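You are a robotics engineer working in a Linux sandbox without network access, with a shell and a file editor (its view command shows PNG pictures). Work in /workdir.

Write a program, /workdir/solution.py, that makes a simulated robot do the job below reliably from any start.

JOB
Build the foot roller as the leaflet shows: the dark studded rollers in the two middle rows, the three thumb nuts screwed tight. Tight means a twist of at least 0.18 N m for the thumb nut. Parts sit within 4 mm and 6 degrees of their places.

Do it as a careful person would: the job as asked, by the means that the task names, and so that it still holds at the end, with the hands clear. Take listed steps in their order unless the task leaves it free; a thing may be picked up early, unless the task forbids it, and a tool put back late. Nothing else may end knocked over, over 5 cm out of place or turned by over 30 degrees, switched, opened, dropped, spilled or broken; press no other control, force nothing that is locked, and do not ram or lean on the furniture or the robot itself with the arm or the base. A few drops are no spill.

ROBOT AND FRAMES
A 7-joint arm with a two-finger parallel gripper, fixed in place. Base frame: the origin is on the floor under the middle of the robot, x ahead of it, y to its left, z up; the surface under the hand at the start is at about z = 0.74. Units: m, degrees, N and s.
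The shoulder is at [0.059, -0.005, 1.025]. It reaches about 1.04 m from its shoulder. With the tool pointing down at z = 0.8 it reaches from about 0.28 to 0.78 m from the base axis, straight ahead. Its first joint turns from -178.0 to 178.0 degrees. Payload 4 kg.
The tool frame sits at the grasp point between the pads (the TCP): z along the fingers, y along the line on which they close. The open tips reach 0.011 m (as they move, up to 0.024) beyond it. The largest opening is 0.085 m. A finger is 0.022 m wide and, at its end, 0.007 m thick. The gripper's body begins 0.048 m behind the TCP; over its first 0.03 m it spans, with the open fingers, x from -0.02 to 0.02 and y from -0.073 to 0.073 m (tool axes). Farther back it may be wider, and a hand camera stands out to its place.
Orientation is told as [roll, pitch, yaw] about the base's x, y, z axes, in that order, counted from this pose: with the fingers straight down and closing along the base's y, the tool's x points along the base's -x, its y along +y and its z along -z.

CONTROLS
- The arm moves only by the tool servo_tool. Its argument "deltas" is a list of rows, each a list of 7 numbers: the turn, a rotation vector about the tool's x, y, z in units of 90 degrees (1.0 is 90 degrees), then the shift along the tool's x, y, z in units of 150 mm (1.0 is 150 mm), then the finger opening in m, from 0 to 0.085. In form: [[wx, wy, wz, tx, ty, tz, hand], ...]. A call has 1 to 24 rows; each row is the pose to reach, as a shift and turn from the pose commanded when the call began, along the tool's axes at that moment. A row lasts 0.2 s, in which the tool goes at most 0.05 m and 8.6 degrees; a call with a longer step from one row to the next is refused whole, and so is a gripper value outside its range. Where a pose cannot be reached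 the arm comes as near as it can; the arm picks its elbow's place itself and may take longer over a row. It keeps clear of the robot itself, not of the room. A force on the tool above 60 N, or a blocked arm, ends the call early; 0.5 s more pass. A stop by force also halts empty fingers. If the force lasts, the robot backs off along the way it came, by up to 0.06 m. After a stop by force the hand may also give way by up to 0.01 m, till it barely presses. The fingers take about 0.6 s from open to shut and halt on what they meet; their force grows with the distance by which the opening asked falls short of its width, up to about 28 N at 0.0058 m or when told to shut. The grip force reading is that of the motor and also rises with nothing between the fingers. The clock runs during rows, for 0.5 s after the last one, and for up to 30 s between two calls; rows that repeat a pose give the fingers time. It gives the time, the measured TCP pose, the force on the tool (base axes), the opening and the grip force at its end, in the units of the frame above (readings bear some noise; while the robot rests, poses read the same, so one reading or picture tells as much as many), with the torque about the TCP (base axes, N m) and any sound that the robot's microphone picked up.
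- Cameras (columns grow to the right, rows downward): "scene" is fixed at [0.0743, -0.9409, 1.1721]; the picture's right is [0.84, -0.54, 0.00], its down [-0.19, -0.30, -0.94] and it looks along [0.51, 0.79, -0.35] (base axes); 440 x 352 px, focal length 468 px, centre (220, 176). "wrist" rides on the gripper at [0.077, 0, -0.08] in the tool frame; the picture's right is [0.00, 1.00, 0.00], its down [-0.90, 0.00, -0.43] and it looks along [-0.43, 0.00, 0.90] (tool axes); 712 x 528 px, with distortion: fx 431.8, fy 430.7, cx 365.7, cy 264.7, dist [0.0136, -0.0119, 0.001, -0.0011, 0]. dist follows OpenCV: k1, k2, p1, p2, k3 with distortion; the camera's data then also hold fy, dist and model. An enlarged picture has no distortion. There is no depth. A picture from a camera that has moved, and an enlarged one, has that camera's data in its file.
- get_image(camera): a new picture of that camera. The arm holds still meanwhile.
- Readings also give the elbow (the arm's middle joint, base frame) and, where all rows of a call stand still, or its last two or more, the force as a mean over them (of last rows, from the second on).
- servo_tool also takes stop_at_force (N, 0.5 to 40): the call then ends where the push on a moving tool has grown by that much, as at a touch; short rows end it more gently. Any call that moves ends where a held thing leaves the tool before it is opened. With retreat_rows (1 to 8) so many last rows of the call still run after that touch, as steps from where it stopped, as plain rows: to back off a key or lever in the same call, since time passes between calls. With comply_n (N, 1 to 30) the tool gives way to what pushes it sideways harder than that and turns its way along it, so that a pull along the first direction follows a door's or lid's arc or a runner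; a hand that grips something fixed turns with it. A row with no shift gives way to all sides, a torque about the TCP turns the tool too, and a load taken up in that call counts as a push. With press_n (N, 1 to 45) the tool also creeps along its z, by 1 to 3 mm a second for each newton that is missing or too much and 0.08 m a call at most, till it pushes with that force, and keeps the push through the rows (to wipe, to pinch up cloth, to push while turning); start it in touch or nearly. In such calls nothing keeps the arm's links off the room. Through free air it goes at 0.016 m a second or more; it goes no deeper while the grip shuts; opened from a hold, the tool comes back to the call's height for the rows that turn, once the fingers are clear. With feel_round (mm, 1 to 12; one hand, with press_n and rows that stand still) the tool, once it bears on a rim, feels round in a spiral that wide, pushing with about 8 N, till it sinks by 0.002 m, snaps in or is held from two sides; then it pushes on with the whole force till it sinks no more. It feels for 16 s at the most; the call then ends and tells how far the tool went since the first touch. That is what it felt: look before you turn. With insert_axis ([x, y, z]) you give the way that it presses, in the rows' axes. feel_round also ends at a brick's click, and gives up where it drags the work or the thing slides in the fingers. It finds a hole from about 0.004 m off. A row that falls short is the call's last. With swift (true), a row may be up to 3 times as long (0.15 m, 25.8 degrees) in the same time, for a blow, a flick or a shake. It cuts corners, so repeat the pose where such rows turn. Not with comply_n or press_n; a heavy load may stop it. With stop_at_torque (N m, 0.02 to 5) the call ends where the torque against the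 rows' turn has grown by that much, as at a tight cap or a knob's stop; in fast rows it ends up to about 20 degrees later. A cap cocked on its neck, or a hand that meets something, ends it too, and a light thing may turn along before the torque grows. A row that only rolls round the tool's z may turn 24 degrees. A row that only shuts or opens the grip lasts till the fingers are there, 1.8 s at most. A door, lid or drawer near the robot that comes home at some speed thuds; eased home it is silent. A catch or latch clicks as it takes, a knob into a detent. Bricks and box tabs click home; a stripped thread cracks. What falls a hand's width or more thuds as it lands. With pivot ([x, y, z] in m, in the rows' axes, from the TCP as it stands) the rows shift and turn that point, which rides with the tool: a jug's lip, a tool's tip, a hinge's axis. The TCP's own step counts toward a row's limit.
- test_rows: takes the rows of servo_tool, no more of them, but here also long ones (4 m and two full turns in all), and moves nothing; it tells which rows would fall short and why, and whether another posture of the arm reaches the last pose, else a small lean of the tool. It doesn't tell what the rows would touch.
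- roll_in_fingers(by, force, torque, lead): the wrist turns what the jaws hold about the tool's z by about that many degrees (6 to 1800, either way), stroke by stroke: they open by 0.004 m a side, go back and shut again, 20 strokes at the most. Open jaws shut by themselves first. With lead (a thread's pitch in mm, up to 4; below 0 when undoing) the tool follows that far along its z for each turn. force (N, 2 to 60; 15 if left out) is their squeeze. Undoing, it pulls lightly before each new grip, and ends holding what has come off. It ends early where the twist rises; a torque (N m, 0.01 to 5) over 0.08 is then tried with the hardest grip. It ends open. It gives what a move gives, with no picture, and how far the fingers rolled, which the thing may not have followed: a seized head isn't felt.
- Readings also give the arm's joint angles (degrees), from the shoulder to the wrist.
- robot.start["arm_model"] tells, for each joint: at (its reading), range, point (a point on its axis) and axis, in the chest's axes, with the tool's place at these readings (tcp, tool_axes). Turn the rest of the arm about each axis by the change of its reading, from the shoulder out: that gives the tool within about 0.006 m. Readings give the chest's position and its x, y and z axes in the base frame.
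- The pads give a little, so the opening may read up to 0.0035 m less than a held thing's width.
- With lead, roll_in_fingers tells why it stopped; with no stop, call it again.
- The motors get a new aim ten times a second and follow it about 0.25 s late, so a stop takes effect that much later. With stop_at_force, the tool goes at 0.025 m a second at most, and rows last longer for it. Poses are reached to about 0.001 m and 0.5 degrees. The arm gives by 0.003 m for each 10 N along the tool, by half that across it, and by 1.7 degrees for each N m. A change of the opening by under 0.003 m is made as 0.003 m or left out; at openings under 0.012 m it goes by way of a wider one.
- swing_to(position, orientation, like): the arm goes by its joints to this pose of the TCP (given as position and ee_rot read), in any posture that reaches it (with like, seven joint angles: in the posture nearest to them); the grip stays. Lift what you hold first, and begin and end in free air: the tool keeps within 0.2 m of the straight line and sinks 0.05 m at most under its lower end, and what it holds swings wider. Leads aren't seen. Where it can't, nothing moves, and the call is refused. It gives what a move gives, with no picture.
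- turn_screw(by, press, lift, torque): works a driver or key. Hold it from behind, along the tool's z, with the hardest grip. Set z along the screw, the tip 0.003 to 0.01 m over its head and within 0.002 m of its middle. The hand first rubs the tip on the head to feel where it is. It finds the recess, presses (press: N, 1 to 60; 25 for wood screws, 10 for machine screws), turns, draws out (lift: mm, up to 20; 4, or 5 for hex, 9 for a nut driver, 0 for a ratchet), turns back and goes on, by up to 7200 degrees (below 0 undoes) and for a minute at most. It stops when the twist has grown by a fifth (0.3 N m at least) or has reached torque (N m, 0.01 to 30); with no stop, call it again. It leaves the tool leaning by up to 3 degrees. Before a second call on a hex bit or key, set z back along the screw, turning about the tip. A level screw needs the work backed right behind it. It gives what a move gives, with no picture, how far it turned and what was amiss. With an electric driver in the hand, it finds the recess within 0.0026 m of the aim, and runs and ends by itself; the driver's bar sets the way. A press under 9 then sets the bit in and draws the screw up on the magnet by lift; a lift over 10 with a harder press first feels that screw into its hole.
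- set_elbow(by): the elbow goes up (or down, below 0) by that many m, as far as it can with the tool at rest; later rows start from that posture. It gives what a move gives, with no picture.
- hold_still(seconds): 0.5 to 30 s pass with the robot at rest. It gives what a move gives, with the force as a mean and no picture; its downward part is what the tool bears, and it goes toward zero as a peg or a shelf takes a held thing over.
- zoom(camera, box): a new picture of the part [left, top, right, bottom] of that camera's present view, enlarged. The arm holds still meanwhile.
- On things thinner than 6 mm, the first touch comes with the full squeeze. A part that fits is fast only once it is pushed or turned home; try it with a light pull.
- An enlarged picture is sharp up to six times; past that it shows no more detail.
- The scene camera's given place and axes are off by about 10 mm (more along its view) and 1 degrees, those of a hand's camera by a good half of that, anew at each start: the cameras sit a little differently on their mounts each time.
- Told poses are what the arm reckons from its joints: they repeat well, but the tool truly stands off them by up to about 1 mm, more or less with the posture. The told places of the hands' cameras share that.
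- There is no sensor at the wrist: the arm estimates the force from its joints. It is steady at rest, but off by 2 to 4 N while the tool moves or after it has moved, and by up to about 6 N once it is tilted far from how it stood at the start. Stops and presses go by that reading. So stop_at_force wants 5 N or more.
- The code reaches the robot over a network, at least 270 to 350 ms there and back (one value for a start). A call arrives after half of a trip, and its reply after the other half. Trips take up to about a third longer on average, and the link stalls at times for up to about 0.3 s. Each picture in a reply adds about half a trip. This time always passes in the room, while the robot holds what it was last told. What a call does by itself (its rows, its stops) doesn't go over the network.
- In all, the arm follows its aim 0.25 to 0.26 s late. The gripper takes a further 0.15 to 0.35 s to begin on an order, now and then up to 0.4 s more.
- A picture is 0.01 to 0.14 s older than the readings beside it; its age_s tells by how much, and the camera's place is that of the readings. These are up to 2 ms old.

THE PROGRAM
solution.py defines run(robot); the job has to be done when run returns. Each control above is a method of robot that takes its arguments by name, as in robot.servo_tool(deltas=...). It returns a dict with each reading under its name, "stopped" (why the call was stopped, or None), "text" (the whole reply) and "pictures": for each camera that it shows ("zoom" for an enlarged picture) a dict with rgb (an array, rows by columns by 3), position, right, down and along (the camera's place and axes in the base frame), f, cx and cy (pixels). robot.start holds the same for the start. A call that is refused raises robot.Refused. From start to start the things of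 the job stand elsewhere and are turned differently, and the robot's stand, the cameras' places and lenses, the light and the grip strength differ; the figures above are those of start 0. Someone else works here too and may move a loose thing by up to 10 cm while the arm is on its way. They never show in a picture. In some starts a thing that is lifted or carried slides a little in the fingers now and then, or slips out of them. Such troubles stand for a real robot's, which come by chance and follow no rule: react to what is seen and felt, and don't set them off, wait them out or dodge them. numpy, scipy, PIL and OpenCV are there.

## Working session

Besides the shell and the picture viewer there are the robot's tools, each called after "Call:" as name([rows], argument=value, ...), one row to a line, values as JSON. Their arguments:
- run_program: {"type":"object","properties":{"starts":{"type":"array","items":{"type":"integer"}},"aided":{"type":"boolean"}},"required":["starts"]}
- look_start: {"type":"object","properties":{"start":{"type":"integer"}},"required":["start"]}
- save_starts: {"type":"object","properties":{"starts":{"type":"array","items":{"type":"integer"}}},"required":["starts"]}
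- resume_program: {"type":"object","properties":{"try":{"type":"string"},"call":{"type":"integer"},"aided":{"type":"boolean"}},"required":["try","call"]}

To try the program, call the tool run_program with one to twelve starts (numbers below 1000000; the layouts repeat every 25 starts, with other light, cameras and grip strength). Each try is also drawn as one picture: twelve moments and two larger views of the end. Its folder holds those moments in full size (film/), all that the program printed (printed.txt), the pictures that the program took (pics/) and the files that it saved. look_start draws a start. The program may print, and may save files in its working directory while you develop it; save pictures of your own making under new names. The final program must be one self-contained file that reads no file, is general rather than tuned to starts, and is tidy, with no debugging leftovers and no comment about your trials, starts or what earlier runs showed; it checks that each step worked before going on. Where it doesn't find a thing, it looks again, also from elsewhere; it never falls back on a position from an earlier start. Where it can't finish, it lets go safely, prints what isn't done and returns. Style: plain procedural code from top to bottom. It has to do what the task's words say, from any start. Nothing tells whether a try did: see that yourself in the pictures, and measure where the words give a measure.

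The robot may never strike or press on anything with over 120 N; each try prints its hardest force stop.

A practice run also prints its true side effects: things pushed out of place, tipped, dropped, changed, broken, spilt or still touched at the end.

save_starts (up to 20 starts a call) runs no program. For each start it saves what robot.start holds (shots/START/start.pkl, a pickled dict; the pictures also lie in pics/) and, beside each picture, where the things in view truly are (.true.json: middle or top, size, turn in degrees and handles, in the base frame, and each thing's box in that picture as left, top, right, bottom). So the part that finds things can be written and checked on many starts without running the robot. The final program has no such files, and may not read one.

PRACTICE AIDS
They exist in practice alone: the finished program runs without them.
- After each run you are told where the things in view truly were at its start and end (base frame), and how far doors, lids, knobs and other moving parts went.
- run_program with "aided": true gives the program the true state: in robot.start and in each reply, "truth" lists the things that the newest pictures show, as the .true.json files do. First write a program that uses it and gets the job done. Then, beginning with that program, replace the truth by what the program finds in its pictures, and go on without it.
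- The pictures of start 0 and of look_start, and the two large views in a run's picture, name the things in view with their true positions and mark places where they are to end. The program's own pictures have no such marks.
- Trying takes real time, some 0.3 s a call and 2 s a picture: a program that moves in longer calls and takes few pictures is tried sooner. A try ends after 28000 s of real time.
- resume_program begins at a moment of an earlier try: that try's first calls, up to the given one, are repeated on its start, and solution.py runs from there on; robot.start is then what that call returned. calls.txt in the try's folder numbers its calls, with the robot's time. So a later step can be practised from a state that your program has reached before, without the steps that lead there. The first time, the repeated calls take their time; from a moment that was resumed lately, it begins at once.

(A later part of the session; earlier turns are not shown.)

View /workdir/tmp/o.png

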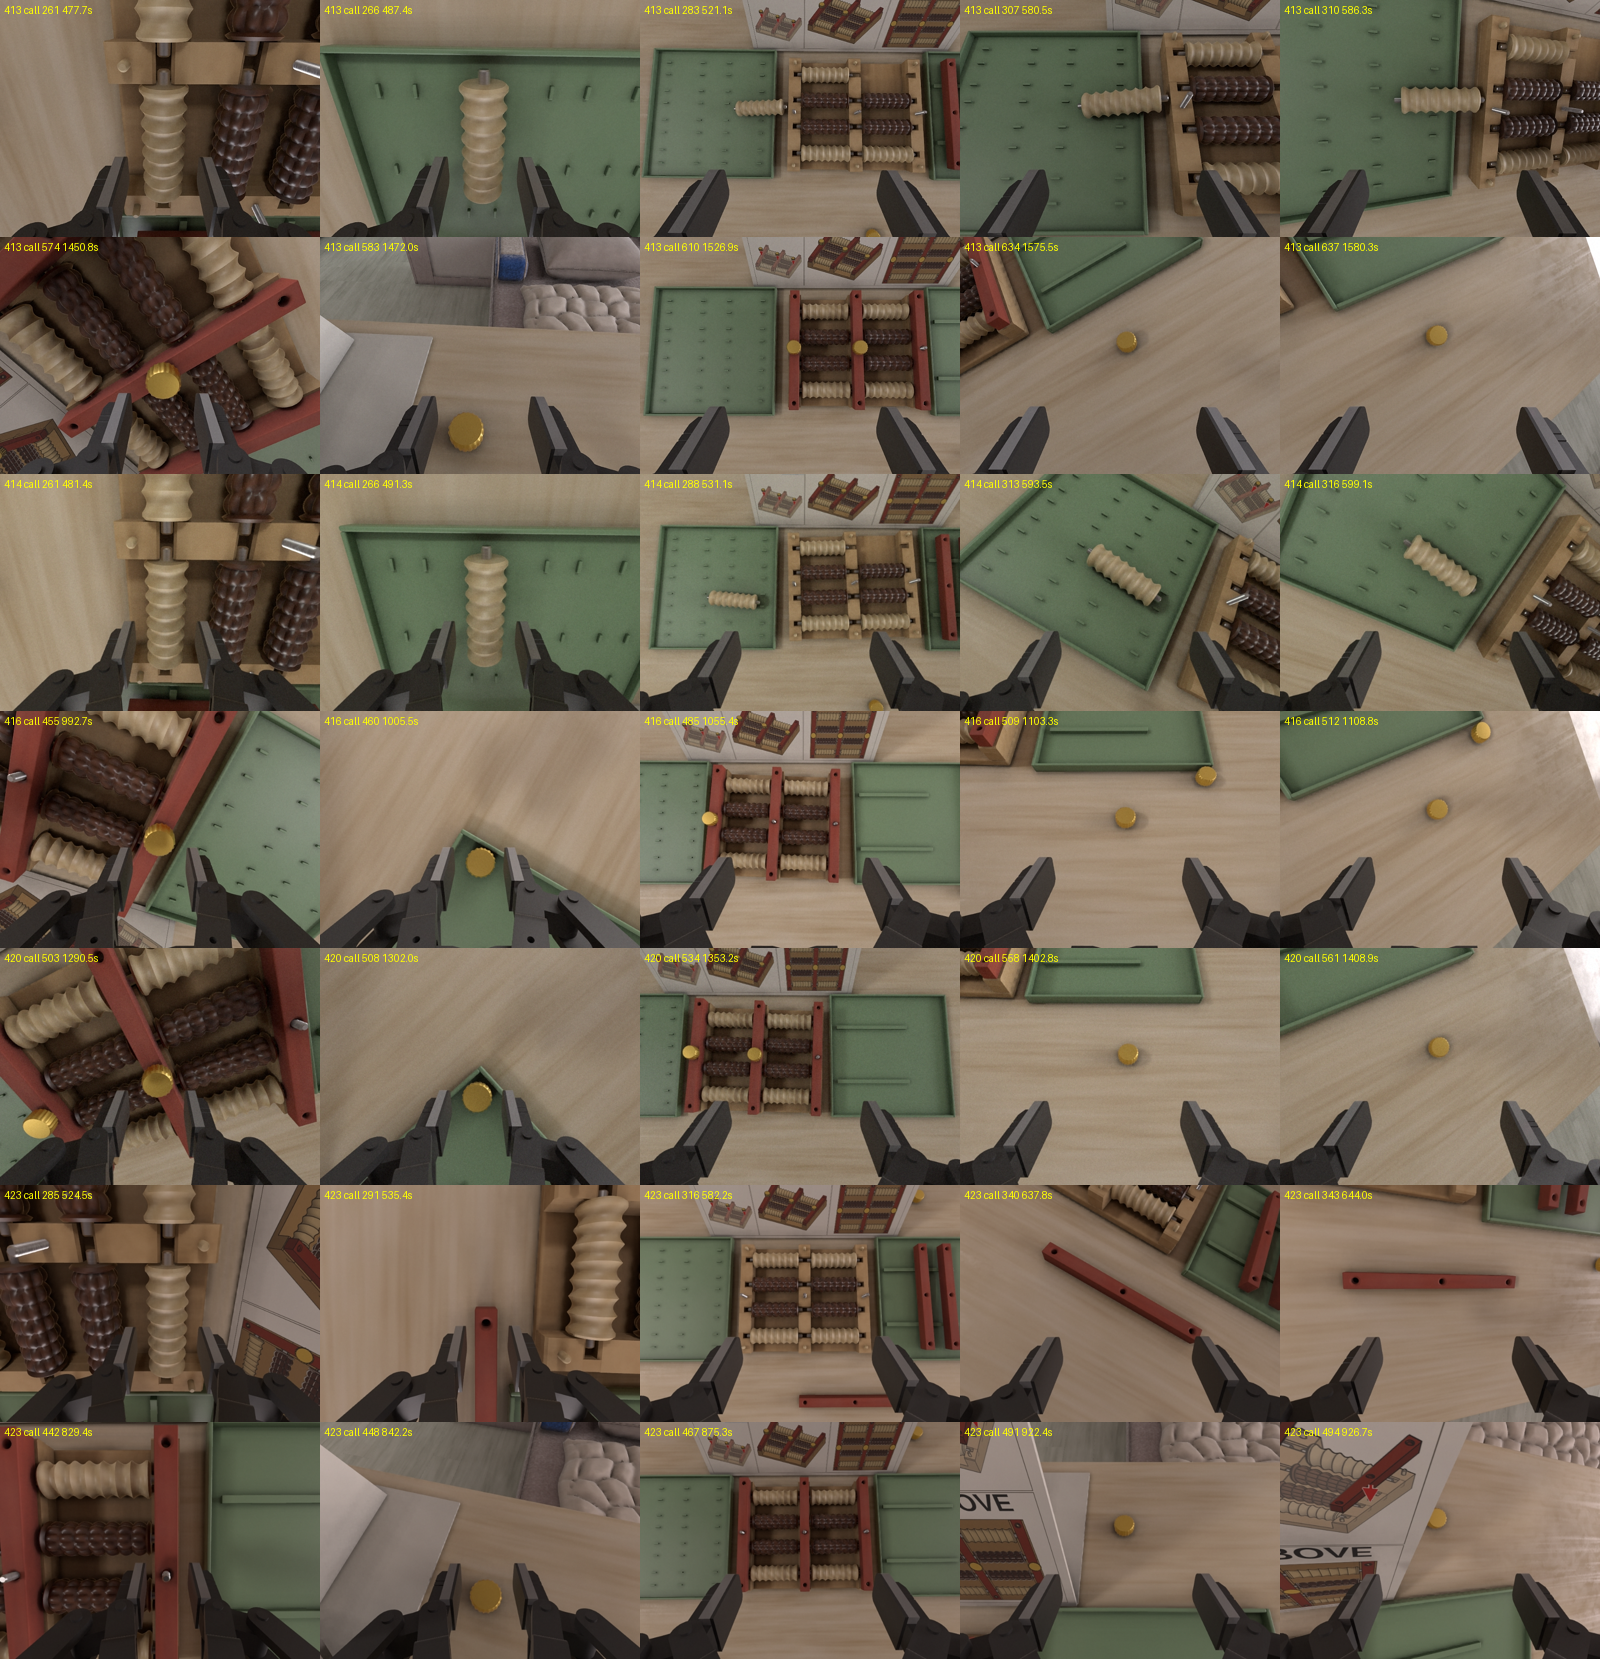

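View /workdir/tmp/o2.png

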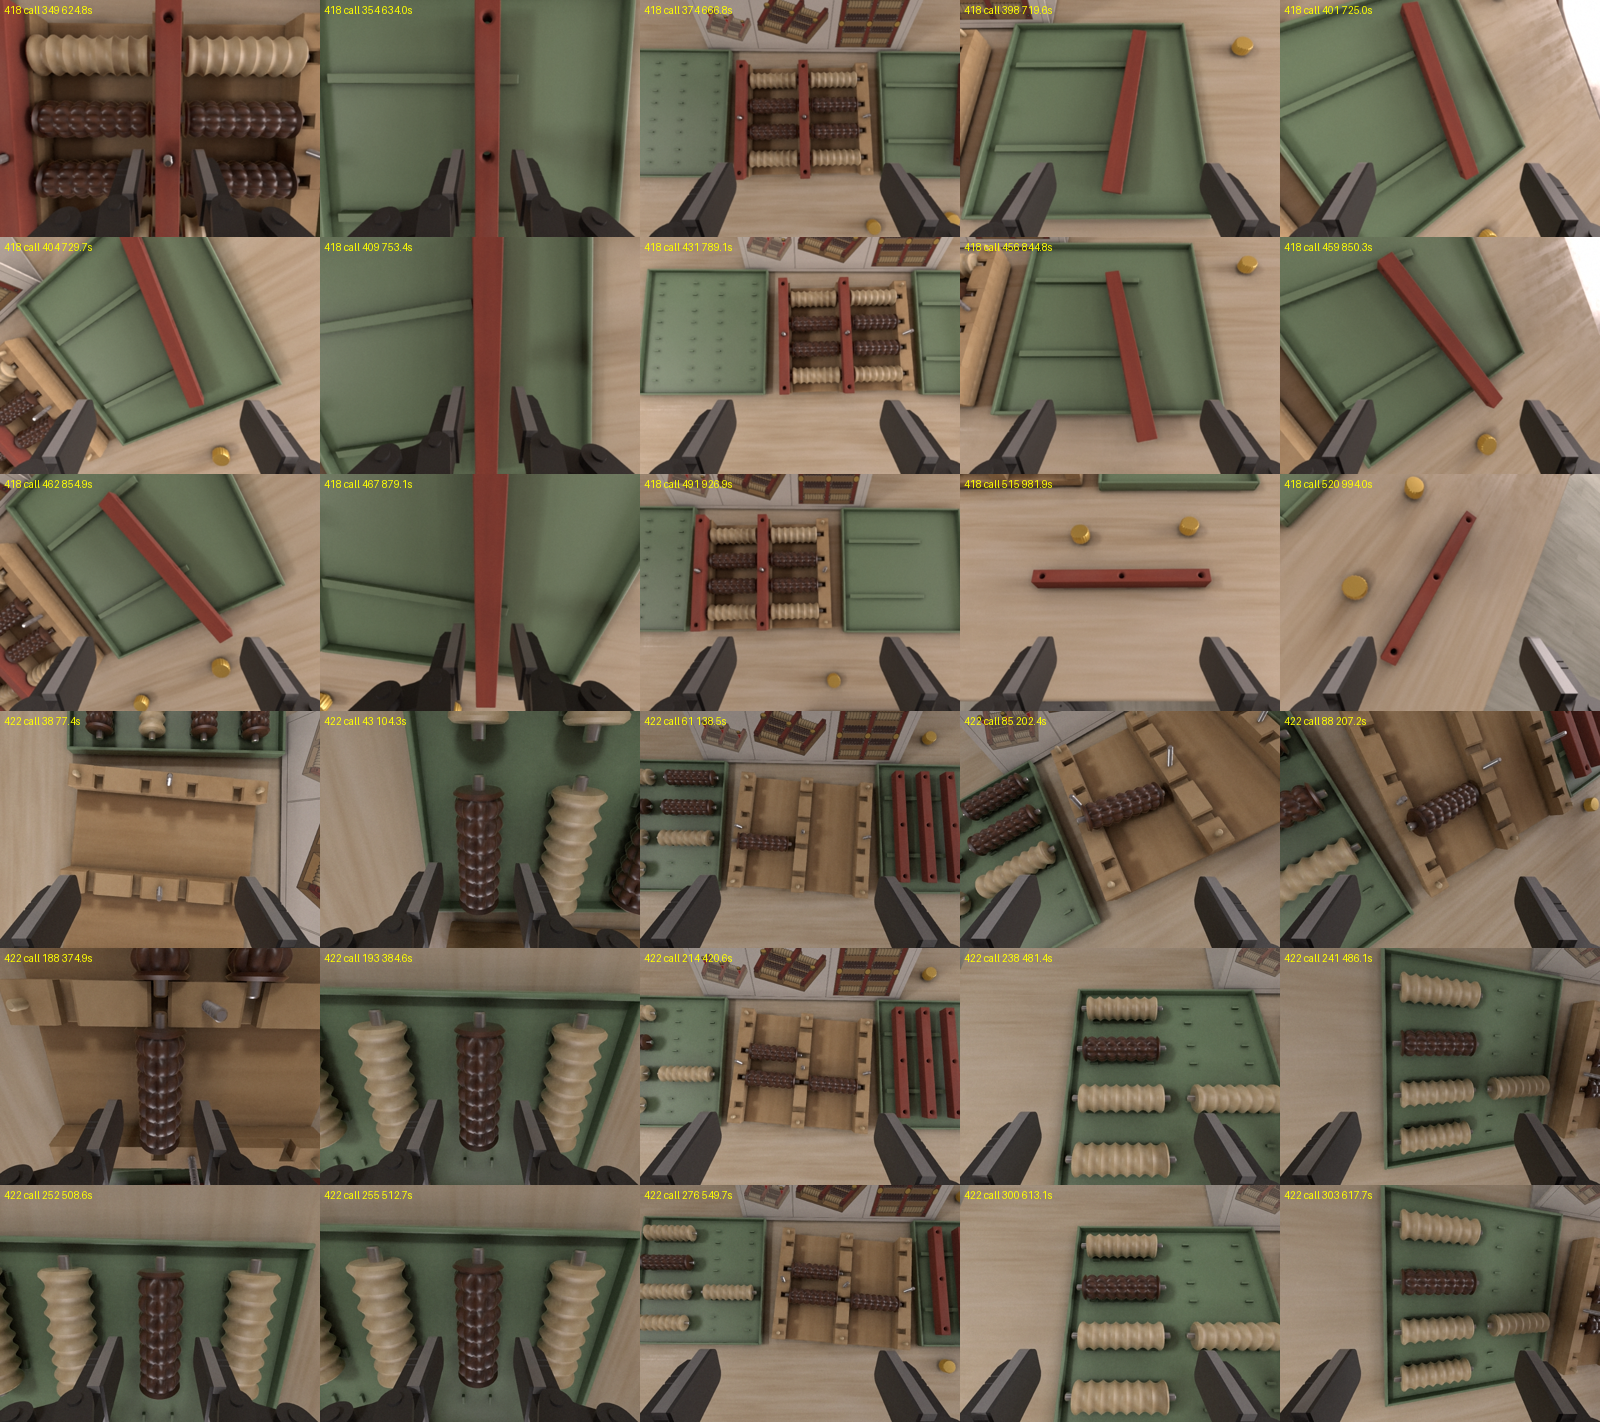

